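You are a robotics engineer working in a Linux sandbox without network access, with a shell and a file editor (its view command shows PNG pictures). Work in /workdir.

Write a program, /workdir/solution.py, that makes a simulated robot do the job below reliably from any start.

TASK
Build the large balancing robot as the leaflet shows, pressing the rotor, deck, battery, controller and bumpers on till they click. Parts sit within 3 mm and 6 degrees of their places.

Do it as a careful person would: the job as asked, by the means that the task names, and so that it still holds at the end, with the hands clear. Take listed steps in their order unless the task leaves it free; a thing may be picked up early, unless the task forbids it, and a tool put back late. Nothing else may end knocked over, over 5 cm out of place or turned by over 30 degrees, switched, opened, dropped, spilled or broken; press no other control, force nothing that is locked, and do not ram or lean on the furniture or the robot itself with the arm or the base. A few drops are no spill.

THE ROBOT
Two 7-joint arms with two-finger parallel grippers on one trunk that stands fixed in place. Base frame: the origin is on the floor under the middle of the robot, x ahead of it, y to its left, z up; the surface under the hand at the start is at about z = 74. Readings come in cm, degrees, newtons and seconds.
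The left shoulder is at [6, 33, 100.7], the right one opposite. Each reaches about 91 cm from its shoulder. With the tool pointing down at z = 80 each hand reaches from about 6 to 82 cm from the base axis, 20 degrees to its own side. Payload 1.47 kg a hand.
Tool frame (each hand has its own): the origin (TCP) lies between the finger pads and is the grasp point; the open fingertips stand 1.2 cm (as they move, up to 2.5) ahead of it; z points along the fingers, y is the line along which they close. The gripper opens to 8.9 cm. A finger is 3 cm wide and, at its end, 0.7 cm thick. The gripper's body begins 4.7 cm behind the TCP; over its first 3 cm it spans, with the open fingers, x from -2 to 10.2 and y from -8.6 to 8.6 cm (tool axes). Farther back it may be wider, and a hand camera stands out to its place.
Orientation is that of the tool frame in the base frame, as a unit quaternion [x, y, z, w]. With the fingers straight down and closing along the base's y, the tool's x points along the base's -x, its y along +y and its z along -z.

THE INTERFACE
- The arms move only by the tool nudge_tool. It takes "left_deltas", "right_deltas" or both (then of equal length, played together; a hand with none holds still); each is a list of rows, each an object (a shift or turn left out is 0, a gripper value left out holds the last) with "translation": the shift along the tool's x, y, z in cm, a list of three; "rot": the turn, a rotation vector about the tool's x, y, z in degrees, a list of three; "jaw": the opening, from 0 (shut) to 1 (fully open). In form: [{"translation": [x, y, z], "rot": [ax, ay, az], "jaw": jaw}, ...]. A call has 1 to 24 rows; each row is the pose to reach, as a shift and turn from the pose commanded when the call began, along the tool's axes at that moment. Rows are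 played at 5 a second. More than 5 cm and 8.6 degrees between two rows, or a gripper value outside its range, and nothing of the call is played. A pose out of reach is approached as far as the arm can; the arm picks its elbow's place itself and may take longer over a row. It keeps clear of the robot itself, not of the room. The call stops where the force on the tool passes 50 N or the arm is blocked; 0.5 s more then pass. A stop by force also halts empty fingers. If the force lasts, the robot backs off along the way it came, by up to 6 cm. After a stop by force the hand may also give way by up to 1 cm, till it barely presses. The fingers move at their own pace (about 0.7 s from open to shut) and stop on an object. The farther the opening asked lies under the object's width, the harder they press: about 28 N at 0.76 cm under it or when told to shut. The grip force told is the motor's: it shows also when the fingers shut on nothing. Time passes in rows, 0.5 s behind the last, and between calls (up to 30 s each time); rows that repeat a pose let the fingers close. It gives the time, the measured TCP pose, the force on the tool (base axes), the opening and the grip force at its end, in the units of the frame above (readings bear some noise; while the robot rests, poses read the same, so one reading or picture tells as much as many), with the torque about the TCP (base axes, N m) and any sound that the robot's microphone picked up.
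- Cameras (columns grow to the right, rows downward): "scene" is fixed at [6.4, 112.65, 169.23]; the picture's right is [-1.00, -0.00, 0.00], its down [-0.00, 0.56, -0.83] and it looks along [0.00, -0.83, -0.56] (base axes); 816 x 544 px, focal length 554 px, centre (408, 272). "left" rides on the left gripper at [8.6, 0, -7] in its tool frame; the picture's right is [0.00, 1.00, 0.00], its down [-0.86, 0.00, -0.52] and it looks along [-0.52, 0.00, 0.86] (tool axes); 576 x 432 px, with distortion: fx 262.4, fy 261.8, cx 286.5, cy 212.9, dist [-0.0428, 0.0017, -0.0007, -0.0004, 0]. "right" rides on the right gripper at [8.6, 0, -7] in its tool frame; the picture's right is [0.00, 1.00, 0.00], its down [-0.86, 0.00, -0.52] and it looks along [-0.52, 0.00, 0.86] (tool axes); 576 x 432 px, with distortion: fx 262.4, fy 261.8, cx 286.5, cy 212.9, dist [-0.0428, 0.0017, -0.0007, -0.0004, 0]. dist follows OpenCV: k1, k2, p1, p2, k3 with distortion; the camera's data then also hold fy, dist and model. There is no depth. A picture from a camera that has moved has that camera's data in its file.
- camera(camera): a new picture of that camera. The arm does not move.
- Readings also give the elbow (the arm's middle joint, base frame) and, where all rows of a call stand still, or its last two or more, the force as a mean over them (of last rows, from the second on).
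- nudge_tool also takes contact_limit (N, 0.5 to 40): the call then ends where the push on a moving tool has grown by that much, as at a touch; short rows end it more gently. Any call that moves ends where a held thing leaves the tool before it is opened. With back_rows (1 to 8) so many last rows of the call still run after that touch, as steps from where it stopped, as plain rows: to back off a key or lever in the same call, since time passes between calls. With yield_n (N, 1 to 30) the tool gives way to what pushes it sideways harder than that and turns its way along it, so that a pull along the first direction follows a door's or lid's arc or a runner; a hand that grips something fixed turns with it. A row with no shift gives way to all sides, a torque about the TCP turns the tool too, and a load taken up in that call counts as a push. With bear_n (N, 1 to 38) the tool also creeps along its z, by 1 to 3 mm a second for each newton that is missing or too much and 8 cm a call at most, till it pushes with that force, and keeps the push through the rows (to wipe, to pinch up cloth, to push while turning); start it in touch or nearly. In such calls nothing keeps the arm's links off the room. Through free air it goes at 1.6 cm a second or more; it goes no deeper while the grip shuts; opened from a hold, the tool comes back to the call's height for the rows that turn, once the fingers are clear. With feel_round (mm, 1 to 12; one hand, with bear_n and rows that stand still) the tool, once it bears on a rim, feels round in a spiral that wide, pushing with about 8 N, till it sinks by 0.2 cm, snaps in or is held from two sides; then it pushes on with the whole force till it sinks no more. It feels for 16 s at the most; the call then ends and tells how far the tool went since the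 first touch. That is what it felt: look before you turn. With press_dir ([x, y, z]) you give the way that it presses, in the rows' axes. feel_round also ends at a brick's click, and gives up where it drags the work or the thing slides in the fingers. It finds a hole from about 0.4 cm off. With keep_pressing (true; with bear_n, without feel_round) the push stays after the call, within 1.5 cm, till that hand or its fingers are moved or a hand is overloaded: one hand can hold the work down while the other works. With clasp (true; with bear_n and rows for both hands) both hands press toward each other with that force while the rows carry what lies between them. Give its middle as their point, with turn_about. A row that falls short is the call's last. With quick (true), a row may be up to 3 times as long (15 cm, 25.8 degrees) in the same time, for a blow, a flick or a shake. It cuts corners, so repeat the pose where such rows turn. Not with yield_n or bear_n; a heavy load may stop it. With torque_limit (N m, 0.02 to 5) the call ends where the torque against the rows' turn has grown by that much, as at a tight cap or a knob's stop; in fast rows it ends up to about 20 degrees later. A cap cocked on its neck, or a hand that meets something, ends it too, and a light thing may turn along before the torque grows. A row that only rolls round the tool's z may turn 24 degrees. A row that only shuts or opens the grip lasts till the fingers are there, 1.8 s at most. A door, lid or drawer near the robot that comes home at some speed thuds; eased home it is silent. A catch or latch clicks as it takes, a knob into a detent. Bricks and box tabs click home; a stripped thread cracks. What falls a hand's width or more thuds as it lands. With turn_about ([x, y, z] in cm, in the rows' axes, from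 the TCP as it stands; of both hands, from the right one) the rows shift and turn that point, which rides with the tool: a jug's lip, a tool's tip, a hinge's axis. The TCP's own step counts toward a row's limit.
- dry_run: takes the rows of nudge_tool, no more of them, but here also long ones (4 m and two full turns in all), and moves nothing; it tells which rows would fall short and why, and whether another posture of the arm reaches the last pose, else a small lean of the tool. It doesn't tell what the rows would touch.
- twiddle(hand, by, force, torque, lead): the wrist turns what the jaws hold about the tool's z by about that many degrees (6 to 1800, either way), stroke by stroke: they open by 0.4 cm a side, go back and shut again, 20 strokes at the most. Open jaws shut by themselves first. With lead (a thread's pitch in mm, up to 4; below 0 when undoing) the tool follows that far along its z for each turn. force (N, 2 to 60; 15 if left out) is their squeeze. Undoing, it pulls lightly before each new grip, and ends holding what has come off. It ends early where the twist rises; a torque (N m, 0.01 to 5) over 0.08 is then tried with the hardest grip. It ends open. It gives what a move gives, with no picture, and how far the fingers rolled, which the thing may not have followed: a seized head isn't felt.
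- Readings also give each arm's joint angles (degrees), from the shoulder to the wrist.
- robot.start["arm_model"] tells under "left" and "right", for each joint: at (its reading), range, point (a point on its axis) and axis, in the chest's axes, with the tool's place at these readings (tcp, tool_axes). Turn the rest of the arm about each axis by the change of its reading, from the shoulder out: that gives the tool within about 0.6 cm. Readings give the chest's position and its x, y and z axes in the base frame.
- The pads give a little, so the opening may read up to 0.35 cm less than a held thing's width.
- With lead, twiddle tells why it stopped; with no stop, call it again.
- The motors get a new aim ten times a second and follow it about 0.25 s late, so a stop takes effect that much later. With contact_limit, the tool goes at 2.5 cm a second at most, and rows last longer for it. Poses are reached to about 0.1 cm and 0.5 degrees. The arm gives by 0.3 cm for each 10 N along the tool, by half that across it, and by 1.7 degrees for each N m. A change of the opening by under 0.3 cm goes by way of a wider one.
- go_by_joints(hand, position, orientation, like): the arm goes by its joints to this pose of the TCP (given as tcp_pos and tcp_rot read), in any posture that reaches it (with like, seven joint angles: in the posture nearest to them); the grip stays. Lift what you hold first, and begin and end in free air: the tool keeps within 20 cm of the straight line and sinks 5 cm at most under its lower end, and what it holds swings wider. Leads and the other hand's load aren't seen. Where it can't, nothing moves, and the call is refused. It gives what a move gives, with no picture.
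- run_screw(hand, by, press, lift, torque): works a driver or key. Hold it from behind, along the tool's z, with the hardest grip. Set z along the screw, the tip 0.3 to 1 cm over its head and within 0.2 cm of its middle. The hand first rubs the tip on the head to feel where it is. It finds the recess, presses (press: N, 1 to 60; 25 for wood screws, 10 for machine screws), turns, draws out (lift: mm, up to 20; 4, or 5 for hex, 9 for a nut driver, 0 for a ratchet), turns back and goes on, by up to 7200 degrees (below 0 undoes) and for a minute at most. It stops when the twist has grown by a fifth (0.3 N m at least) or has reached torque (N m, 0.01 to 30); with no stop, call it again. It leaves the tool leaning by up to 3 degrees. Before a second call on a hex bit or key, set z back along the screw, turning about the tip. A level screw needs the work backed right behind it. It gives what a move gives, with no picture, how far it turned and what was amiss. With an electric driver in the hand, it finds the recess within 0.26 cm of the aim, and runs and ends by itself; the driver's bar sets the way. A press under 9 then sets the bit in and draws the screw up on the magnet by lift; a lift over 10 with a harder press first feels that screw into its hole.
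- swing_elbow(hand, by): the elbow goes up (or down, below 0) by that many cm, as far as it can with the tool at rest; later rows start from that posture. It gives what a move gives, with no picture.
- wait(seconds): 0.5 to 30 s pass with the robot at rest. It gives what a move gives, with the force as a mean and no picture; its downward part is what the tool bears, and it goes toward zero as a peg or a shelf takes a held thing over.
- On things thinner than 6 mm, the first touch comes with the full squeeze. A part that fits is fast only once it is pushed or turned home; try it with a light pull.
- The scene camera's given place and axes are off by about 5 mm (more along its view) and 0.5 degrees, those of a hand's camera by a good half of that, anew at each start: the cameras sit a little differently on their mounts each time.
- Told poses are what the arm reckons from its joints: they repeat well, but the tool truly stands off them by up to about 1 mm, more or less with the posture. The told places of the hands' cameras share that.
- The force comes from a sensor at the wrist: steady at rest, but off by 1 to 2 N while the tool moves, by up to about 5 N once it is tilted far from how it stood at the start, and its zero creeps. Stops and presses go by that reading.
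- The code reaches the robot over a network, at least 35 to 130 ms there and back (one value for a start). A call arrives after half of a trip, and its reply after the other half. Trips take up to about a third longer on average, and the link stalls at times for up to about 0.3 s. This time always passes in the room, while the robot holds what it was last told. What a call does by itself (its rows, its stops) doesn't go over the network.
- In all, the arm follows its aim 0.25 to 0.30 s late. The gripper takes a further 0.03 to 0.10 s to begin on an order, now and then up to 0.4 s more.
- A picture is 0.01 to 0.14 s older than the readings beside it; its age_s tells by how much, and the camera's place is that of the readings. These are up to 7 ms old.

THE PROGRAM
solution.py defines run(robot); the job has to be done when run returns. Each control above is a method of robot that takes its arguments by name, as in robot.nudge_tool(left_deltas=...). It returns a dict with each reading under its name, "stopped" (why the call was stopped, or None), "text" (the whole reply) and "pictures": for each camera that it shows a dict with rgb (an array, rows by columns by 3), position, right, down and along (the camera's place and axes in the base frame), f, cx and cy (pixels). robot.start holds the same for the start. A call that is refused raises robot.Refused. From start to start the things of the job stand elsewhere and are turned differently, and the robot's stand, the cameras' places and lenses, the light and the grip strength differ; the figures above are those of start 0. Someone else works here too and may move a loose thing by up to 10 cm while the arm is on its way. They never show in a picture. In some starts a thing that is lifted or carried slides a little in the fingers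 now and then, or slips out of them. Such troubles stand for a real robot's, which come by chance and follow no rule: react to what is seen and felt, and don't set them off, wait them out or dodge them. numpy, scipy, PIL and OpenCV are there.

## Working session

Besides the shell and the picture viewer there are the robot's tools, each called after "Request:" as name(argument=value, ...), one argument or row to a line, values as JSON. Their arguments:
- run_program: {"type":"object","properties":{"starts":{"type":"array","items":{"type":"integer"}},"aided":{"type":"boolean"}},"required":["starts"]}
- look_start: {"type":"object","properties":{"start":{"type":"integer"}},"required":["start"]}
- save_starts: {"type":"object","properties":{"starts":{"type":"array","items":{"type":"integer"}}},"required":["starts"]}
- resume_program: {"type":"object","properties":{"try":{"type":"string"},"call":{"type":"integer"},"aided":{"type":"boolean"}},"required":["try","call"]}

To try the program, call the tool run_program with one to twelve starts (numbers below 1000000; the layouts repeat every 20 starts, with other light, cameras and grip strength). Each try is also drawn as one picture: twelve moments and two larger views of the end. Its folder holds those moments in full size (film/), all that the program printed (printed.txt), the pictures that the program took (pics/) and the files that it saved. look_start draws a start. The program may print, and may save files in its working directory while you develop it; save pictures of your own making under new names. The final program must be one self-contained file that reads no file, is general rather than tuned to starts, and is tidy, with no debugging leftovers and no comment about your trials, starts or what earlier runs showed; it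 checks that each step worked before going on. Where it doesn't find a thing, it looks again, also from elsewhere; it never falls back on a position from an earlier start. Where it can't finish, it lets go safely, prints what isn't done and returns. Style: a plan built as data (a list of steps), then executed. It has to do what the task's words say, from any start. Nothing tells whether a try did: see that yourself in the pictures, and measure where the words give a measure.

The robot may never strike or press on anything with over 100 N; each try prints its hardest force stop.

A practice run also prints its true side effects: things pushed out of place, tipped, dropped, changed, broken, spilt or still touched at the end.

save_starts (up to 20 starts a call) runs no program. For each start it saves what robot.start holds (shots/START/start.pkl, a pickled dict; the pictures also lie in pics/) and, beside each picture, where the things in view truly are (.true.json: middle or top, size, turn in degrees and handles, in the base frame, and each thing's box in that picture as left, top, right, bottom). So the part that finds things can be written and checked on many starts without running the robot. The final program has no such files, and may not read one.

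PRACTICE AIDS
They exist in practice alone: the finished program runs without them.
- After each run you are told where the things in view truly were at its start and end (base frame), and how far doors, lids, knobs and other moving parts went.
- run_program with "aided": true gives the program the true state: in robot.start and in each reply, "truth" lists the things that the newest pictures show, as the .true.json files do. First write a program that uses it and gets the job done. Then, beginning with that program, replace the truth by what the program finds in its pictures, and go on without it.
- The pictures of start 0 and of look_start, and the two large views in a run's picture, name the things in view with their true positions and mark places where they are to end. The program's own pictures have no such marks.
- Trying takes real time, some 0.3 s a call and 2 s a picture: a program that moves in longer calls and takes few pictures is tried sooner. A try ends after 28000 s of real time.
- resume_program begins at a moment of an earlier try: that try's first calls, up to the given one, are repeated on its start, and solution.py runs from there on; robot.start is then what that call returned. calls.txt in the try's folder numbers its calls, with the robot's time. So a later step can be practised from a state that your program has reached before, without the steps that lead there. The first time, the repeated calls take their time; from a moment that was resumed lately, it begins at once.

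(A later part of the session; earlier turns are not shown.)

```bash
cd /workdir && ls -la . src dev runs && cat src/a_geom.py src/b_models.py
```

```text
.:
total 88
drwxr-xr-x  9 agent agent  4096 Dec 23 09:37 .
drwxr-xr-x 22 root  root   4096 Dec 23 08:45 ..
drwxr-xr-x  2 agent agent  4096 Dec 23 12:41 dev
drwxr-xr-x  2 agent agent  4096 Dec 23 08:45 pics
drwxr-xr-x 20 agent agent  4096 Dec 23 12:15 runs
drwxr-xr-x 22 agent agent  4096 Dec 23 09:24 shots
-rw-r--r--  1 agent agent 45651 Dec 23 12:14 solution.py
drwxr-xr-x  2 agent agent  4096 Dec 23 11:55 src
drwxr-xr-x  3 agent agent  4096 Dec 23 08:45 start0
drwxr-xr-x  2 agent agent  4096 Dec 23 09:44 v

dev:
total 84
drwxr-xr-x 2 agent agent 4096 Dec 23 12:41 .
drwxr-xr-x 9 agent agent 4096 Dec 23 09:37 ..
-rw-r--r-- 1 agent agent 1278 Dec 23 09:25 camlib.py
-rw-r--r-- 1 agent agent  534 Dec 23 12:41 crop.py
-rw-r--r-- 1 agent agent 1590 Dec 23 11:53 data.py
-rw-r--r-- 1 agent agent 2197 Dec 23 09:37 dv.py
-rw-r--r-- 1 agent agent 2156 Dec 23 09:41 e1.py
-rw-r--r-- 1 agent agent  774 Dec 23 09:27 mont.py
-rw-r--r-- 1 agent agent  945 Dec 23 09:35 ortho.py
-rw-r--r-- 1 agent agent 6314 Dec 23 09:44 pfit.py
-rw-r--r-- 1 agent agent 1276 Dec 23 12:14 show.py
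-rw-r--r-- 1 agent agent 2073 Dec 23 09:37 t1.py
-rw-r--r-- 1 agent agent  642 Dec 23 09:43 t2.py
-rw-r--r-- 1 agent agent 1403 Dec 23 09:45 t3.py
-rw-r--r-- 1 agent agent 1118 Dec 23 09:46 t4.py
-rw-r--r-- 1 agent agent 2737 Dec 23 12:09 trace.py
-rw-r--r-- 1 agent agent 6176 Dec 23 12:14 x1.py
-rw-r--r-- 1 agent agent  967 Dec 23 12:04 x2.py
-rw-r--r-- 1 agent agent 2278 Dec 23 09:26 xlib.py

runs:
total 80
drwxr-xr-x 20 agent agent 4096 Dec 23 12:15 .
drwxr-xr-x  9 agent agent 4096 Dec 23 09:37 ..
drwxr-xr-x  3 agent agent 4096 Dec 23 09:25 002_start1
drwxr-xr-x  4 agent agent 4096 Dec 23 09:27 003_start0
drwxr-xr-x  4 agent agent 4096 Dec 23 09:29 004_start0
drwxr-xr-x  4 agent agent 4096 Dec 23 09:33 005_start0
drwxr-xr-x  4 agent agent 4096 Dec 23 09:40 006_start0
drwxr-xr-x  4 agent agent 4096 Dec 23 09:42 007_start0
drwxr-xr-x  4 agent agent 4096 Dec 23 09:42 007_start1
drwxr-xr-x  4 agent agent 4096 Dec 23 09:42 007_start13
drwxr-xr-x  4 agent agent 4096 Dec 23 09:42 007_start16
drwxr-xr-x  4 agent agent 4096 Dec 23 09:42 007_start3
drwxr-xr-x  4 agent agent 4096 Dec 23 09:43 007_start6
drwxr-xr-x  4 agent agent 4096 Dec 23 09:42 007_start9
drwxr-xr-x  4 agent agent 4096 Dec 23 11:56 008_start0
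drwxr-xr-x  4 agent agent 4096 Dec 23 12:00 009_start0
drwxr-xr-x  4 agent agent 4096 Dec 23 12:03 010_start0
drwxr-xr-x  4 agent agent 4096 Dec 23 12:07 011_start0
drwxr-xr-x  4 agent agent 4096 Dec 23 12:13 012_start0
drwxr-xr-x  4 agent agent 4096 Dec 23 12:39 013_start0

src:
total 56
drwxr-xr-x 2 agent agent  4096 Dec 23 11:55 .
drwxr-xr-x 9 agent agent  4096 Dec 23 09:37 ..
-rw-r--r-- 1 agent agent  7102 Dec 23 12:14 a_geom.py
-rw-r--r-- 1 agent agent  5339 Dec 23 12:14 b_models.py
-rw-r--r-- 1 agent agent 10443 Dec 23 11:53 c_vision.py
-rw-r--r-- 1 agent agent  5107 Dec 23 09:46 d_find.py
-rw-r--r-- 1 agent agent  5053 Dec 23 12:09 e_arm.py
-rw-r--r-- 1 agent agent  3694 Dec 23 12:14 f_plan.py
"""Builds the large balancing robot as its leaflet shows.

Every part is found and measured with the hand cameras, by fitting a model of it to the edges in
the pictures. The job is the list PLAN; each step is picked, aligned, pushed home and checked.
Lengths are in cm, angles in degrees and forces in newtons.
"""
import functools
import itertools
from dataclasses import dataclass, field

import cv2
import numpy as np
from scipy.ndimage import gaussian_filter1d
from scipy.spatial.transform import Rotation

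TABLE_Z = 74.0
EPS = 1e-9


# ---------------------------------------------------------------- poses

def pose(x=0.0, y=0.0, z=0.0, yaw=0.0, pitch=0.0, roll=0.0):
    T = np.eye(4)
    T[:3, :3] = Rotation.from_euler('ZYX', [yaw, pitch, roll], degrees=True).as_matrix()
    T[:3, 3] = x, y, z
    return T


def twist(v):
    """The pose of a shift v[:3] and a rotation vector v[3:] (degrees)."""
    T = np.eye(4)
    T[:3, :3] = Rotation.from_rotvec(v[3:], degrees=True).as_matrix()
    T[:3, 3] = v[:3]
    return T


def untwist(T):
    return np.r_[T[:3, 3], Rotation.from_matrix(T[:3, :3]).as_rotvec(degrees=True)]


def inv(T):
    out = np.eye(4)
    out[:3, :3] = T[:3, :3].T
    out[:3, 3] = -T[:3, :3].T @ T[:3, 3]
    return out


def apply(T, points):
    return np.asarray(points, float) @ T[:3, :3].T + T[:3, 3]


def yaw_of(T):
    return float(np.degrees(np.arctan2(T[1, 0], T[0, 0])))


def wrap(angle, period=360.0):
    return (angle + period / 2) % period - period / 2


def raised(T, dz):
    return pose(z=dz) @ T


def unit(v):
    return v / (np.linalg.norm(v, axis=-1, keepdims=True) + EPS)


# ---------------------------------------------------------------- solids

# name: (R, G, B) in a balanced picture, and the spread of log brightness, redness and blueness
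COLOURS = {
    'table': ((75, 112, 88), (0.5, 0.08, 0.07)), 'white': ((168, 175, 167), (0.25, 0.07, 0.06)),
    'grey': ((122, 124, 116), (0.6, 0.08, 0.08)), 'steel': ((112, 115, 103), (0.5, 0.12, 0.12)),
    'black': ((32, 33, 29), (0.6, 0.13, 0.13)), 'brass': ((112, 90, 22), (0.8, 0.14, 0.35)),
    'orange': ((155, 90, 32), (0.6, 0.13, 0.25)), 'blue': ((36, 66, 108), (0.6, 0.25, 0.2)),
    'board': ((33, 82, 42), (0.5, 0.3, 0.18)), 'wood': ((115, 97, 64), (0.5, 0.08, 0.1)),
    'red': ((173, 55, 45), (0.5, 0.3, 0.2)), 'paper': ((160, 158, 136), (0.4, 0.07, 0.07)),
    'unsure': ((0, 0, 0), (1, 1, 1)),
}
COLOUR_ID = {name: i for i, name in enumerate(COLOURS)}
PALETTE, SPREAD = (np.array(column, float) for column in zip(*COLOURS.values()))


class Solid:
    """A convex prism: an anticlockwise outline drawn up from z0 to z1, then moved by `frame`."""

    def __init__(self, outline, z0, z1, colour, frame=np.eye(4)):
        outline = np.asarray(outline, float)
        low = np.c_[outline, np.full(len(outline), z0)]
        high = np.c_[outline, np.full(len(outline), z1)]
        along = np.roll(low, -1, 0) - low
        normals = np.r_[unit(np.cross(along, [0, 0, 1])), [[0, 0, -1], [0, 0, 1]]]
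        self.normals = normals @ frame[:3, :3].T
        self.offsets = np.sum(self.normals * apply(frame, np.r_[low, low[:1], high[:1]]), 1)
        low, high = apply(frame, low), apply(frame, high)
        self.edges = [*zip(low, np.roll(low, -1, 0)), *zip(high, np.roll(high, -1, 0)),
                      *zip(low, high)]
        self.corners = np.r_[low, high]
        self.centre = self.corners.mean(0)
        self.radius = np.linalg.norm(self.corners - self.centre, axis=1).max()
        self.colour = COLOUR_ID[colour]

    def hit(self, origin, rays):
        """How far along each ray the solid is met (inf where it is missed)."""
        slope = rays @ self.normals.T
        gap = self.offsets - self.normals @ origin
        t = gap / np.where(np.abs(slope) < EPS, EPS, slope)
        enter = np.where(slope < 0, t, -np.inf).max(1)
        leave = np.where(slope >= 0, t, np.inf).min(1)
        return np.where((enter < leave) & (enter > 0), enter, np.inf)

    def distance(self, points):
        """A lower bound of each point's distance from the solid."""
        return (points @ self.normals.T - self.offsets).max(1)


def box(x, y, size_x, size_y, z0, z1, colour, frame=np.eye(4)):
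    corners = np.array([[-1, -1], [1, -1], [1, 1], [-1, 1]]) * [size_x / 2, size_y / 2]
    return Solid(corners + [x, y], z0, z1, colour, frame)


def disc(x, y, diameter, z0, z1, colour, frame=np.eye(4)):
    sides = 10 if diameter < 1 else 20 if diameter < 4 else 36
    angles = np.arange(sides) * 2 * np.pi / sides
    radius = diameter / (1 + np.cos(np.pi / sides))
    return Solid(radius * np.c_[np.cos(angles), np.sin(angles)] + [x, y], z0, z1, colour, frame)


class Shape:
    """A union of solids, with points spread along their edges."""

    def __init__(self, solids, spacing=0.15):
        self.solids = solids
        points, tangents = [], []
        for a, b in itertools.chain(*(solid.edges for solid in solids)):
            count = int(round(np.linalg.norm(b - a) / spacing))
            points += [a + (b - a) * (k + 0.5) / count for k in range(count)]
            tangents += [unit(b - a)] * count
        self.points, self.tangents = np.array(points), np.array(tangents)
        self.spacing = spacing
        self.corners = np.concatenate([solid.corners for solid in solids])
        self.outline = np.r_[self.corners, self.points[::max(1, int(0.6 / spacing))]]
        self.centres = np.array([solid.centre for solid in solids])
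        self.radii = np.array([solid.radius for solid in solids])


@dataclass(eq=False)
class Thing:
    kind: str
    shape: Shape
    pose: np.ndarray


def move(things, change):
    for thing in things:
        thing.pose = twist(untwist(change @ thing.pose))


def gap(a, b):
    """The room between two things, or a lower bound of it; below 0 where they overlap."""
    room = 5.0
    for one, other in ((a, b), (b, a)):
        points = apply(inv(other.pose) @ one.pose, one.shape.outline)
        low, high = other.shape.corners.min(0), other.shape.corners.max(0)
        points = points[np.all((points > low - room) & (points < high + room), 1)]
        if len(points):
            room = min(room, *(solid.distance(points).min() for solid in other.shape.solids))
    return room


def cast(things, origin, rays):
    """Distance and colour of what each unit ray meets first; the table lies behind all."""
    depth = np.full(len(rays), np.inf)
    colour = np.full(len(rays), COLOUR_ID['table'])
    for thing in things:
        start, local = apply(inv(thing.pose), origin), rays @ thing.pose[:3, :3]
        towards = thing.shape.centres - start
        squared = np.sum(towards ** 2, 1) - thing.shape.radii ** 2
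        near = local @ towards.T > np.where(squared > 0, np.sqrt(np.abs(squared)), -np.inf)
        for k in np.flatnonzero(near.any(0)):
            solid, rows = thing.shape.solids[k], np.flatnonzero(near[:, k])
            t = solid.hit(start, local[rows])
            closer = t < depth[rows]
            depth[rows[closer]], colour[rows[closer]] = t[closer], solid.colour
    return depth, colour


# ---------------------------------------------------------------- the parts

SIDE = 14.6
ROD_AT = 6.5
CORNERS = [(-ROD_AT, -ROD_AT), (ROD_AT, -ROD_AT), (ROD_AT, ROD_AT), (-ROD_AT, ROD_AT)]
STANDOFFS = [(-1.4, 4.1), (1.4, 4.1), (-2.0, -3.9), (2.0, -3.9)]
FLOOR_TOP = 1.66
POST_LENGTH = 12.1
UPRIGHT = pose(z=POST_LENGTH / 2, roll=90)


def crossed_frame(side, bar, brace, hub, z0, z1, colour, frame=np.eye(4)):
    """A square frame with two diagonal braces and a square hub."""
    bars = [box(0, (side - bar) / 2, side, bar, z0, z1, colour, frame @ pose(yaw=yaw))
            for yaw in (0, 90, 180, 270)]
    braces = [box(0, 0, (side - bar) * 2 ** 0.5, brace, z0, z1, colour, frame @ pose(yaw=yaw))
              for yaw in (45, -45)]
    return bars + braces + [box(0, 0, hub, hub, z0, z1, colour, frame)]


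def walls(x, y, size_x, size_y, thickness, z0, z1, colour):
    return [solid for s in (-0.5, 0.5) for solid in (
        box(x + s * (size_x - thickness), y, thickness, size_y, z0, z1, colour),
        box(x, y + s * (size_y - thickness), size_x, thickness, z0, z1, colour))]


def floor_solids():
    top = FLOOR_TOP
    solids = [box(0, 0, SIDE, SIDE, top - 0.06, top, 'white'), box(0, 0, SIDE - 0.1, SIDE - 0.1, 1.35, top - 0.06, 'table'),
              box(0, 7.06, 10.4, 0.52, top - 0.05, top + 0.01, 'blue'),
              box(7.06, 0, 0.52, 10.4, top - 0.05, top + 0.01, 'blue'),
              disc(0, 0, 3.58, top, 2.4, 'black'), disc(0, 0, 0.5, 2.4, 4.0, 'unsure')]
    for x, y in CORNERS:
        solids += [disc(x, y, 2.2, 0, 1.35, 'unsure'), disc(x, y, 0.5, top, 15.0, 'unsure'),
                   box(x, y, 1.7, 1.7, top - 0.01, top + 0.02, 'unsure')]
    for x, y in STANDOFFS:
        solids += [disc(x, y, 0.6, top, 4.8, 'brass'), disc(x, y, 0.4, 4.8, 5.6, 'unsure')]
    return solids


def deck_solids():
    return [box(0, 0, 5.62, 9.15, 0, 0.4, 'orange'), *walls(0, 1.95, 3.95, 2.55, 0.2, 0.4, 1.55, 'orange'),
            box(0, 1.95, 1.9, 0.7, 0.39, 0.45, 'black'), box(0, -1.22, 2.57, 0.88, 0.4, 1.25, 'black'),
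            box(0, -2.73, 3.78, 0.88, 0.4, 1.25, 'black')]


def controller_solids():
    return [box(0, 0, 4.2, 2.6, 0.85, 1.02, 'board'), box(0, 0.75, 2.1, 0.48, 0, 0.85, 'black'),
            box(0, -0.75, 3.38, 0.48, 0, 0.85, 'black'), box(-0.75, 0, 1.9, 1.08, 1.02, 1.35, 'grey'),
            disc(1.2, 0, 0.8, 1.02, 2.02, 'black')]


def post_solids():
    return [box(0, 0, 0.8, 0.8, 0, POST_LENGTH, 'black')] + [
        box(x, y, 0.57, 0.57, 0, POST_LENGTH, 'black') for x in (-0.5, 0.5) for y in (-0.5, 0.5)]


def face_solids(colour):
    return crossed_frame(POST_LENGTH - 0.02, 1.2, 1.4, 3.6, -0.15, 0.15, colour, UPRIGHT)


SHAPES = {
    'floor': Shape(floor_solids()),
    'rotor': Shape([disc(0, 0, 7.57, 0, 0.45, 'brass'), disc(0, 0, 2.0, 0.45, 1.47, 'brass'),
                    disc(0, 0, 0.52, 1.46, 1.48, 'black')]),
    'deck': Shape(deck_solids()),
    'battery': Shape([box(0, 0, 3.3, 1.95, 0, 6.3, 'black')]),
    'controller': Shape(controller_solids(), 0.1),
    'post': Shape(post_solids()),
    'drive face': Shape(face_solids('blue') + [disc(0, 0, 7.55, 1.05, 1.48, 'brass', UPRIGHT),
                                               disc(0, 0, 3.5, 0.15, 1.05, 'black', UPRIGHT)]),
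    'plain face': Shape(face_solids('steel')),
    'top': Shape(crossed_frame(SIDE, 1.62, 1.42, 3.63, 0.27, 0.3, 'grey')
                 + [disc(0, 0, 2.5, 0.3, 1.62, 'black'), disc(0, 0, 1.55, 1.62, 1.82, 'red')]),
    'bumper': Shape([disc(0, 0, 2.19, 0, 1.0, 'grey'), disc(0, 0, 1.98, 1.0, 1.22, 'grey'),
                     disc(0, 0, 1.2, 1.22, 1.42, 'grey')], 0.1),
    'post rack': Shape([box(0, 0, 4.95, 18.0, 0, 1.4, 'wood')]),
    'face rack': Shape([box(0, 0, 13.2, 21.0, 0, 1.2, 'wood')]),
    'leaflet': Shape([box(0, 14.85, 42, 29.7, -0.3, 0, 'paper', pose(z=0.3, roll=60))], 0.4),
}


def tip_reach(width):
    """How far the fingertips stand ahead of the TCP: the fingers swing on 5.5 cm links."""
    return float(np.sqrt(5.5 ** 2 - (width / 2 - 0.94) ** 2) - 3.0)


@functools.cache
def hand_mask(width, margin=0.12):
    """What of the gripper hides things from its camera at this opening, in the tool frame."""
    tip = tip_reach(width)
    solids = [box(0.6, 0, 5.6, 10.6, -9, -4.55, 'unsure')]
    for side in (-1, 1):
        solids += [box(0, side * (width / 2 + 0.3), 3 + 2 * margin, 0.6 + 2 * margin, tip - 3.7, tip + margin, 'unsure'),
                   box(0, side * (width / 2 + 0.7), 2.6, 1.5, tip - 5, tip - 0.8, 'unsure'),
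                   box(0, side * (width / 4 + 3.2), 3.0, 6.4, -5, tip - 3.4, 'unsure')]
    return Shape(solids, 2.0)


@functools.cache
def hand_body(width, fingers=True):
    """The room that the gripper and its camera take at this opening, drawn on far up the arm."""
    solids = [box(0, 0, 7.2, 10.8, -30, -4.7, 'black'), box(7.3, 0, 7.8, 3.0, -30, -6.1, 'black'),
              box(-4.6, 0, 3.0, 3.2, -30, -7.9, 'black')]
    for yaw in (0, 180):
        frame = pose(yaw=yaw) @ pose(y=width / 2, z=tip_reach(width), yaw=90, roll=-90)
        solids.append(Solid([(0, 3.4), (1.6, 3.4), (5.2, 5.6), (5.2, 30), (0, 30)], -1.5, 1.5, 'black', frame))
        if fingers:
            solids.append(Solid([(0, 0), (0.6, 0), (1.2, 1), (1.2, 3.4), (0, 3.4)], -1.5, 1.5, 'black', frame))
    return Shape(solids, 0.6)
```

```bash
cd /workdir && cat src/c_vision.py src/d_find.py
```

```text
# ---------------------------------------------------------------- pictures and model fitting

CAMERA_MOUNT = pose(8.6, 0, -7) @ pose(pitch=-31.14) @ pose(yaw=90)


def balanced(rgb):
    """The picture with brightness and colour cast taken out, judged by the green table."""
    image = rgb.astype(np.float32)
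    pixels = cv2.resize(image, None, fx=0.25, fy=0.25, interpolation=cv2.INTER_AREA).reshape(-1, 3)
    r, g, b = pixels.T
    green = (g > 1.15 * r) & (g > 0.98 * b) & (g > 45)
    if green.sum() < 200:
        return image
    return image * (PALETTE[COLOUR_ID['table']] / np.median(pixels[green], 0)).astype(np.float32)


class View:
    """A hand camera's picture. `mount` corrects where the camera is told to be."""

    def __init__(self, picture, tcp, mount, fingers):
        self.image = balanced(picture['rgb'])
        u, _, vt = np.linalg.svd(np.array([picture[k] for k in ('right', 'down', 'along')], float).T)
        self.tool = np.eye(4)
        self.tool[:3, :3], self.tool[:3, 3] = u @ vt @ CAMERA_MOUNT[:3, :3].T, tcp
        self.told = self.tool @ CAMERA_MOUNT
        self.mount, self.pose = mount, self.told @ mount
        self.focal = np.array([picture['f'], picture['fy']])
        self.middle = np.array([picture['cx'], picture['cy']])
        self.dist = np.array(picture['dist'], float)
        self.fingers = fingers

    def project(self, points):
        """Pixels of points in the base frame; far outside for what the lens cannot see."""
        local = apply(inv(self.pose), points)
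        x, y = (local[:, :2] / np.maximum(local[:, 2:], 0.5)).T
        k1, k2, p1, p2 = self.dist[:4]
        r2 = x * x + y * y
        gain = 1 + k1 * r2 + k2 * r2 * r2
        bent = np.c_[x * gain + 2 * p1 * x * y + p2 * (r2 + 2 * x * x),
                     y * gain + p1 * (r2 + 2 * y * y) + 2 * p2 * x * y]
        return np.where(((local[:, 2] > 0.5) & (r2 < 4))[:, None], bent * self.focal + self.middle, -99)

    def inside(self, pixels, margin=0):
        height, width = self.image.shape[:2]
        return np.all((pixels >= margin) & (pixels <= [width - 1 - margin, height - 1 - margin]), -1)

    def sample(self, pixels, image=None):
        return cv2.remap(self.image if image is None else image, pixels.astype(np.float32), None,
                         cv2.INTER_LINEAR, borderMode=cv2.BORDER_REPLICATE)

    def rays(self, pixels):
        (fx, fy), (cx, cy) = self.focal, self.middle
        flat = cv2.undistortPoints(pixels.reshape(-1, 1, 2).astype(float),
                                   np.array([[fx, 0, cx], [0, fy, cy], [0, 0, 1]]), self.dist)[:, 0]
        return unit(np.c_[flat, np.ones(len(flat))] @ self.pose[:3, :3].T)

    def occluders(self, scene):
        return [*scene, Thing('hand', self.fingers, self.pose @ inv(self.mount) @ inv(CAMERA_MOUNT))]


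def colour_axes():
    """For each pair of colours, the weights on R, G and B that tell them apart despite shading."""
    axes = np.zeros((len(PALETTE), len(PALETTE), 3))
    for (i, a), (j, b) in itertools.permutations(enumerate(PALETTE), 2):
        spread = 8.0 ** 2 * np.eye(3) + 0.15 ** 2 * (np.outer(a, a) + np.outer(b, b))
        weights = np.linalg.solve(spread, b - a)
        axes[i, j] = weights / (weights @ (b - a))
    return axes


COLOUR_AXES = colour_axes()


class Edges:
    """The edges of a thing that a view should show: where its colour meets another."""

    def __init__(self, view, thing, scene):
        self.view, self.thing = view, thing
        eye = view.pose[:3, 3]
        points = apply(thing.pose, thing.shape.points)
        keep = np.flatnonzero(view.inside(view.project(points), 6))
        self.local = np.zeros((0, 3))
        if not len(keep):
            return
        pixel = np.median(np.linalg.norm(points[keep] - eye, axis=1)) / view.focal[0]
        keep = keep[::max(1, int(2.5 * pixel / thing.shape.spacing))]
        depth = np.linalg.norm(points[keep] - eye, axis=1)
        rays = (points[keep] - eye) / depth[:, None]
        across = np.cross(thing.shape.tangents[keep] @ thing.pose[:3, :3].T, rays)
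        things = view.occluders([thing, *(other for other in scene if other is not thing)])
        rows = np.flatnonzero((cast(things, eye, rays)[0] > depth - 0.04)
                              & (np.linalg.norm(across, axis=1) > 0.15))
        across = unit(across[rows]) / view.focal[0]
        beside = np.concatenate([unit(rays[rows] + k * across) for k in (-1.6, -0.1, 0.1, 1.6)])
        far_a, a, b, far_b = cast(things, eye, beside)[1].reshape(4, -1)
        good = (a != b) & (a == far_a) & (b == far_b) & (np.maximum(a, b) != COLOUR_ID['unsure'])
        self.local = thing.shape.points[keep[rows[good]]]
        self.tangents = thing.shape.tangents[keep[rows[good]]]
        self.colours = a[good], b[good]

    def __len__(self):
        return len(self.local)

    def measure(self, reach):
        """Looks up to `reach` pixels to either side of each edge point for the edge.

        Gives the points, how many pixels each moves across its edge per cm of shift, the pixels
        by which the edge was found off, and how clear it was (0 to 1).
        """
        view, T = self.view, self.thing.pose
        points, tangents = apply(T, self.local), self.tangents @ T[:3, :3].T
        pixels = view.project(points)
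        jacobian = np.stack([view.project(points + d) - pixels for d in 0.01 * np.eye(3)], 2) * 100
        along = unit(np.einsum('nij,nj->ni', jacobian, tangents))
        normal = np.c_[-along[:, 1], along[:, 0]]
        across = np.einsum('nij,nj->ni', jacobian, np.cross(tangents, points - view.pose[:3, 3]))
        normal *= np.sign(np.sum(normal * across, 1))[:, None]
        steps = np.arange(-reach - 3, reach + 3.1, 0.5)
        lines = pixels[:, None] + steps[None, :, None] * normal[:, None]
        profile = sum(view.sample(lines + k * along[:, None]) for k in (-1, 0, 1)) / 3
        signal = np.einsum('nsc,nc->ns', profile, COLOUR_AXES[self.colours])
        slope = 2 * gaussian_filter1d(signal, 1.6, axis=1, order=1, mode='nearest')
        left, mid, right = slope[:, 5:-7], slope[:, 6:-6], slope[:, 7:-5]
        merit = np.where((mid >= left) & (mid > right), np.minimum(mid, 0.2), 0)
        merit = merit * (1 - 0.5 * (steps[6:-6] / reach) ** 2)
        rows, best = np.arange(len(points)), merit.argmax(1)
        left, mid, right = left[rows, best], mid[rows, best], right[rows, best]
        bend = np.minimum(left - 2 * mid + right, -EPS)
        offset = steps[6 + best] + np.clip(0.25 * (left - right) / bend, -0.5, 0.5)
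        clear = np.clip((mid - 0.04) / 0.1, 0, 1) * (merit[rows, best] > 0) * view.inside(pixels, 2)
        return points, np.einsum('ni,nij->nj', normal, jacobian), offset, clear

    def found(self):
        """How many of the edge points the picture bears out."""
        if not len(self):
            return 0.0
        _, _, offset, clear = self.measure(3)
        return float(np.sum((clear > 0.2) * np.exp(-(offset / 1.2) ** 2)))


def twist_columns(frame, points, gradient):
    """Pixels that edge points move per cm and degree of a twist in `frame`."""
    turn = np.radians(np.cross(points - frame[:3, 3], gradient))
    return np.c_[gradient @ frame[:3, :3], turn @ frame[:3, :3]]


def robust_solve(A, offset, clear, sigma, drift, scale):
    """The step that best explains the offsets, given how far each unknown may drift in all."""
    step = np.zeros(len(sigma))
    for width in (2 * scale, scale, scale, scale, scale):
        weight = clear / (1 + ((offset - A @ step) / width) ** 2) ** 2
        H = A.T @ (A * weight[:, None]) + np.diag(sigma ** -2.0)
        step = np.linalg.solve(H, A.T @ (weight * offset) - drift / sigma ** 2)
    return step


def fit(things, views, scene, sigma, reaches=(8, 4, 2, 2), frame=None):
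    """Moves the things, as one, to where the views show them; gives the share of edges that fit.

    `sigma` is how far they may be off along and about each axis of `frame` (the first thing's).
    """
    sigma = np.asarray(sigma, float)
    start = frame = things[0].pose if frame is None else frame
    for reach in reaches:
        seen = [edges for view in views for thing in things if len(edges := Edges(view, thing, scene))]
        if sum(map(len, seen)) < 8:
            return 0.0
        for _ in range(2):
            points, gradient, offset, clear = map(np.concatenate, zip(*(e.measure(reach) for e in seen)))
            step = robust_solve(twist_columns(frame, points, gradient), offset, clear, sigma,
                                untwist(inv(start) @ frame), 0.5 * reach)
            move(things, frame @ twist(step) @ inv(frame))
            frame = frame @ twist(step)
    return sum(edges.found() for edges in seen) / sum(map(len, seen))


def calibrate(views, things, scene, mount, reaches=(6, 4, 3, 2, 2)):
    """Fits how the camera sits on its hand, together with the things that lie on the table."""
    sigma = np.array([0.3] * 3 + [0.3] * 3 + [2, 2, 0.01, 0.02, 0.02, 5] * len(things)
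                     + [0.01] * 3 * len(views))
    first_slip = 6 + 6 * len(things)
    slips = np.zeros((len(views), 3))
    starts = [thing.pose for thing in things]
    for reach in reaches:
        blocks = []
        for (v, view), (k, thing) in itertools.product(enumerate(views), enumerate(things)):
            edges = Edges(view, thing, scene)
            if len(edges):
                points, gradient, offset, clear = edges.measure(reach)
                A = np.zeros((len(points), len(sigma)))
                A[:, :6] = -twist_columns(view.pose, points, gradient)
                A[:, 6 + 6 * k:12 + 6 * k] = twist_columns(thing.pose, points, gradient)
                A[:, first_slip + 3 * v:first_slip + 3 * v + 3] = -gradient
                blocks.append((A, offset, clear))
        drift = np.concatenate([untwist(mount), *(untwist(inv(start) @ thing.pose)
                                                  for start, thing in zip(starts, things)), *slips])
        step = robust_solve(*map(np.concatenate, zip(*blocks)), sigma, drift, 0.5 * reach)
        mount = mount @ twist(step[:6])
        slips += step[first_slip:].reshape(-1, 3)
        for k, thing in enumerate(things):
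            thing.pose = thing.pose @ twist(step[6 + 6 * k:12 + 6 * k])
        for view, slip in zip(views, slips):
            view.mount, view.pose = mount, pose(*slip) @ view.told @ mount
    return mount


# ---------------------------------------------------------------- finding things on the table

CELL = 0.35
GRID_X, GRID_Y = np.arange(14, 92, CELL), np.arange(-66, 76, CELL)
SYMMETRY = {'rotor': 0, 'bumper': 0, 'top': 90, 'battery': 180, 'post rack': 180, 'face rack': 180}
ON_TABLE = (1.0, 1.0, 0.01, 0.02, 0.02, 8.0)


def tones(rgb):
    """Log brightness, redness and blueness."""
    r, g, b = np.moveaxis(np.log(np.maximum(rgb, 0) + 12), -1, 0)
    return np.stack([(r + g + b) / 3, r - g, b - g], -1)


def likeness(rgb, colour):
    """How much each pixel looks like a colour of the palette, from 0 to 1."""
    return np.exp(-0.5 * np.sum(((tones(rgb) - tones(PALETTE[colour])) / SPREAD[colour]) ** 2, -1))


def template(shape):
    """The shape seen from above with a ring of table round it: points by (colour, height)."""
    corners = shape.corners[:, :2]
    xs, ys = (np.arange(low - 1.5, high + 1.5, CELL / 2) for low, high in zip(corners.min(0), corners.max(0)))
    spots = np.stack(np.meshgrid(xs, ys, indexing='ij'), -1)
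    eye = np.array([0, 0, 1e4])
    rays = unit(np.c_[spots.reshape(-1, 2), np.zeros(spots.size // 2)] - eye)
    depth, colour = (a.reshape(spots.shape[:2]) for a in cast([Thing('', shape, np.eye(4))], eye, rays))
    height = np.where(np.isfinite(depth), eye[2] + depth * rays[:, 2].reshape(depth.shape), 0).round()
    gap = cv2.distanceTransform((colour == COLOUR_ID['table']).astype(np.uint8), cv2.DIST_L2, 3) * CELL / 2
    low = cv2.erode((height < 7).astype(np.uint8), np.ones((19, 19))) > 0
    usable = (((gap == 0) & (height < 7)) | ((gap > 0.4) & (gap < 1.4) & low)) & (colour != COLOUR_ID['unsure'])
    layers = {}
    for c in np.unique(colour[usable]):
        chosen = usable & (colour == c)
        if chosen.sum() * (CELL / 2) ** 2 > 0.02 * np.sqrt(colour.size) * CELL:
            for z in np.unique(height[chosen]):
                layers[c, z] = spots[chosen & (height == z)], 1 / chosen.sum()
    return layers


class Survey:
    """Several views laid over one another on level planes above the table."""

    def __init__(self, views):
        self.views = views
        self.maps, self.planes = {}, {}
        self.open = []
        for view in views:
            height, width = view.image.shape[:2]
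            pixels = np.stack(np.meshgrid(np.arange(2, width, 4), np.arange(2, height, 4)), -1)
            depth = cast(view.occluders([]), view.pose[:3, 3], view.rays(pixels))[0]
            free = cv2.erode(np.isinf(depth).reshape(pixels.shape[:2]).astype(np.float32), np.ones((3, 3)))
            self.open.append(cv2.resize(free, (width, height)))

    def plane(self, height):
        if height not in self.planes:
            grid = np.stack(np.meshgrid(GRID_X, GRID_Y, [TABLE_Z + height], indexing='ij'), -1)[:, :, 0]
            self.planes[height] = []
            for view, free in zip(self.views, self.open):
                pixels = view.project(grid.reshape(-1, 3)).reshape(*grid.shape[:2], 2)
                nearness = (40 / np.linalg.norm(grid - view.pose[:3, 3], axis=-1)) ** 4
                weight = view.sample(pixels, free) * view.inside(pixels) * nearness
                self.planes[height].append((view.sample(pixels), weight.astype(np.float32)))
        return self.planes[height]

    def map(self, colour, height):
        if (colour, height) not in self.maps:
            plane = self.plane(height)
            total = sum(likeness(rgb, colour) * weight for rgb, weight in plane)
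            self.maps[colour, height] = (total / (sum(weight for _, weight in plane) + 0.01)).astype(np.float32)
        return self.maps[colour, height]

    def candidates(self, kind, count):
        """The best matches of a kind of thing, as (score, pose)."""
        layers = template(SHAPES[kind])
        radius = max(np.linalg.norm(spots, axis=1).max() for spots, _ in layers.values())
        half = int(radius / CELL) + 1
        yaws = np.arange(0, SYMMETRY.get(kind, 360) or 1, min(15, 45 / radius))
        if kind == 'leaflet':
            yaws = np.arange(-120, -59, 2)
        colours = {colour for colour, _ in layers}
        best, best_yaw = np.zeros((2, len(GRID_X), len(GRID_Y)))
        for yaw in yaws:
            shares = dict.fromkeys(colours, 0)
            for (colour, height), (spots, weight) in layers.items():
                kernel = np.zeros((2 * half + 1,) * 2, np.float32)
                cells = np.round(spots @ pose(yaw=yaw)[:2, :2].T / CELL).astype(int) + half
                np.add.at(kernel, tuple(cells.T), weight)
                shares[colour] += cv2.filter2D(self.map(colour, height), -1, kernel, borderType=cv2.BORDER_CONSTANT)
            score = np.prod([np.maximum(share, 0) + 0.01 for share in shares.values()], 0) ** (1 / len(colours))
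            best_yaw[score > best] = yaw
            best = np.maximum(best, score)
        peaks = np.argwhere((best == cv2.dilate(best, np.ones((7, 7)))) & (best > 0.2))
        peaks = peaks[np.argsort(-best[tuple(peaks.T)])[:count]]
        return [(best[i, j], pose(GRID_X[i], GRID_Y[j], TABLE_Z, best_yaw[i, j])) for i, j in peaks]
```

```bash
cd /workdir && cat src/e_arm.py src/f_plan.py
```

```text
# ---------------------------------------------------------------- the arms

SHOULDERS = {'left': np.array([6.0, 33.0, 100.7]), 'right': np.array([6.0, -33.0, 100.7])}
WRIST_BEHIND, WRIST_ASIDE, ARM_SPAN = 24.7, 7.6, 63.3
ROLL_GAP = 25.0
FULL_WIDTH = 8.88
GIVE = 0.03
DOWN = pose(pitch=180)


def tool_pose(x, y, z, yaw, lean=0.0):
    """Fingers down. At yaw 0 the camera is on the robot's side; `lean` lifts the fingers from it."""
    return pose(x, y, z, yaw) @ pose(pitch=-lean) @ DOWN


def tool_yaw(T):
    return float(np.degrees(np.arctan2(-T[0, 1], T[1, 1])))


def at_height(T, z):
    return raised(T, z - T[2, 3])


def eased(count):
    """Shares of a way of `count` full steps, with a half step at each end."""
    if count <= 0.5:
        return np.array([1.0])
    steps = np.r_[0.5, np.ones(int(np.ceil(count)) - 1), 0.5]
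    return np.cumsum(steps) / steps.sum()


def line(start, end, step=4.6):
    """A straight path in rows of at most `step` cm and 8 degrees."""
    change = untwist(inv(start) @ end)
    count = max(np.linalg.norm(change[:3]) / step, np.linalg.norm(change[3:]) / 8.0)
    return [start @ twist(change * share) for share in eased(count)]


class Arm:
    """One arm with its gripper and camera."""

    def __init__(self, robot, name):
        self.robot, self.name = robot, name
        self.shoulder = SHOULDERS[name]
        self.mount = np.eye(4)
        self.clicks = 0
        self.read(robot.start)

    def read(self, reply):
        self.pose = np.eye(4)
        self.pose[:3, :3] = Rotation.from_quat(reply[self.name + '_tcp_rot']).as_matrix()
        self.pose[:3, 3] = reply[self.name + '_tcp_pos']
        self.force = np.array(reply[self.name + '_ft_force'], float)
        self.width = reply[self.name + '_width']
        self.stopped = reply['stopped']
        self.clicks += 'snap' in reply['text'] or 'click' in reply['text']
        self.reply = reply
        return reply

    def look(self):
        picture = self.robot.camera(camera=self.name)['pictures'][self.name]
        return View(picture, self.pose[:3, 3], self.mount, hand_mask(round(self.width, 1)))

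    def bearing(self, T):
        dx, dy = T[:2, 3] - self.shoulder[:2]
        return float(np.degrees(np.arctan2(dy, dx)))

    def roll(self, T):
        """The last joint's turn from the middle of its range, with the elbow upright."""
        return wrap(tool_yaw(T) - self.bearing(T) - 180)

    def rolled(self, x, y, z, roll, lean=0.0):
        return tool_pose(x, y, z, self.bearing(pose(x, y)) + roll + 180, lean)

    def stretch(self, T):
        """Distance from the shoulder to the wrist with the tool at T."""
        towards = T[:3, 3] - WRIST_BEHIND * T[:3, 2] - self.shoulder
        along = towards @ T[:3, 2]
        return float(np.hypot(along, np.linalg.norm(towards - along * T[:3, 2]) - WRIST_ASIDE))

    def reaches(self, T):
        return 20 < self.stretch(T) <= ARM_SPAN and abs(self.roll(T)) <= 180 - ROLL_GAP

    def play(self, poses, width=None, **options):
        """One call that takes the tool through these poses."""
        rows = []
        for T in poses:
            step = untwist(inv(self.pose) @ T)
            rows.append({'translation': step[:3].tolist(), 'rot': step[3:].tolist()})
            if width is not None:
                rows[-1]['jaw'] = float(np.clip(width / FULL_WIDTH, 0, 1))
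        return self.read(self.robot.nudge_tool(**{self.name + '_deltas': rows}, **options))

    def follow(self, poses, width=None, **options):
        """Plays a path of any length; False if the arm was stopped on it."""
        for first in range(0, len(poses), 22):
            chunk = poses[first:first + 22]
            lead = line(self.pose, chunk[0])[:-1] if first else []
            self.play([*lead, *chunk][:24], width, **options)
            if self.stopped:
                return False
        return True

    def go(self, T, step=4.6, **options):
        return self.follow(line(self.pose, T, step), **options)

    def grip(self, width):
        self.play([self.pose] * 3, width)

    def settle(self, T):
        """Brings the tool as near to T as the arm's steps allow."""
        self.go(T)
        for _ in range(3):
            off = untwist(T @ inv(self.pose))[3:], T[:3, 3] - self.pose[:3, 3]
            if np.abs(off[0]).max() < 0.33 and np.abs(off[1][:2]).max() < 0.055:
                break
            self.play([T])

    def travel(self, T, height):
        """Up to a safe height, over to above T with the elbow upright, and down to T."""
        if self.pose[2, 3] < height - 0.5:
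            self.go(at_height(self.pose, height))
        above = at_height(T, max(height, T[2, 3]))
        side = -np.sign(self.shoulder[1])
        self.read(self.robot.go_by_joints(
            hand=self.name, position=above[:3, 3].tolist(),
            orientation=Rotation.from_matrix(above[:3, :3]).as_quat().tolist(),
            like=[side * self.bearing(T), 0, 0, 110, 0, 70, -side * self.roll(T)]))
        if above[2, 3] > T[2, 3] + 0.01:
            self.go(T)


# ---------------------------------------------------------------- the plan

@dataclass(frozen=True)
class Handling:
    """How a kind of part is gripped, in its own frame, and how it goes onto the assembly."""
    spot: tuple          # x and y of the grip, and the height of the fingertips
    widths: dict         # its width between the fingers, by the tool's yaw
    turns: int           # the yaw after which it looks the same again
    entry: float = 0.0   # how far above its seat it first meets the assembly
    clicks: bool = False


def all_round(width):
    return dict.fromkeys(range(0, 360, 15), width)


HANDLING = {
    'floor': Handling((0, 0, FLOOR_TOP + 0.05), {90: 3.58, 270: 3.58}, 360),
    'rotor': Handling((0, 0, 0.55), all_round(2.0), 15, 1.4, True),
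    'deck': Handling((0, 1.6, 0.5), {90: 3.95, 270: 3.95}, 360, 1.2, True),
    'battery': Handling((0, 0, 3.6), {0: 2.0, 90: 3.4, 180: 2.0, 270: 3.4}, 360, 1.2, True),
    'controller': Handling((0, 0, 0.3), {90: 4.2, 270: 4.2}, 360, 0.9, True),
    'post': Handling((0, 0, 9.3), dict.fromkeys((0, 90, 180, 270), 1.6), 90, 13.4),
    'drive face': Handling((0, 0, 10.3), {0: 0.3, 180: 0.3}, 360, 12.1),
    'plain face': Handling((0, 0, 10.3), {0: 0.3, 180: 0.3}, 180, 12.1),
    'top': Handling((0, 0, 0.42), all_round(2.5), 90, 1.3),
    'bumper': Handling((0, 0, 0.2), all_round(2.19), 15, 1.0, True),
}
ROUND = ('rotor', 'bumper')


@dataclass(frozen=True)
class Step:
    """A part and its seat in the frame of the floor plate."""
    kind: str
    seat: np.ndarray


DECK_Z, TOP_Z = 4.8, FLOOR_TOP + POST_LENGTH
PLAN = [
    Step('rotor', pose(0, 0, 2.68)),
    Step('deck', pose(0, 0.075, DECK_Z)),
    Step('battery', pose(0, 2.025, DECK_Z + 0.4)),
    Step('controller', pose(0, -1.9, DECK_Z + 0.4)),
    *(Step('post', pose(x, y, FLOOR_TOP)) for x, y in CORNERS),
    Step('drive face', pose(0, ROD_AT, FLOOR_TOP)),
    Step('drive face', pose(ROD_AT, 0, FLOOR_TOP, -90)),
    Step('plain face', pose(0, -ROD_AT, FLOOR_TOP)),
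    Step('plain face', pose(-ROD_AT, 0, FLOOR_TOP, 90)),
    Step('top', pose(0, 0, TOP_Z)),
    *(Step('bumper', pose(x, y, TOP_Z + 0.3)) for x, y in CORNERS),
]


# ---------------------------------------------------------------- choosing hand and grip

CLEAR_Z = TABLE_Z + 16.5
PICK_OPENING, RELEASE_OPENING = 1.6, 0.8


@dataclass
class Grip:
    arm: Arm
    tool: np.ndarray     # the tool's pose in the part's frame
    width: float

    def safe_height(self):
        """The TCP's height at which the part passes over everything."""
        return CLEAR_Z + self.tool[2, 3]


def grips(arm, kind, leans=(0,)):
    x, y, z = HANDLING[kind].spot
    for (yaw, width), lean in itertools.product(HANDLING[kind].widths.items(), leans):
        tips = tool_pose(x, y, z + 1.5 * abs(np.sin(np.radians(lean))), yaw, lean)
        yield Grip(arm, tips @ pose(z=-tip_reach(width)), width)


def alike(kind, T):
    """All the poses in which a part looks as it does at T."""
    return [T @ pose(yaw=yaw) for yaw in range(0, 360, HANDLING[kind].turns)]


def awkwardness(grip, where, opening, obstacles):
    """How bad it is to work with this grip on a part at `where`; inf if it cannot be done."""
    arm, tool = grip.arm, where @ grip.tool
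    above = at_height(tool, max(grip.safe_height(), tool[2, 3] + 2))
    if not (arm.reaches(tool) and arm.reaches(above)):
        return np.inf
    hand = Thing('hand', hand_body(round(grip.width + opening, 1)), tool)
    room = min(5.0, *(gap(hand, other) for other in obstacles))
    if room < 0.15:
        return np.inf
    return 1 / room + (arm.roll(tool) / 150) ** 4 + max(0, arm.stretch(above) - 55) / 5 + 10 * abs(tool[2, 0])
```

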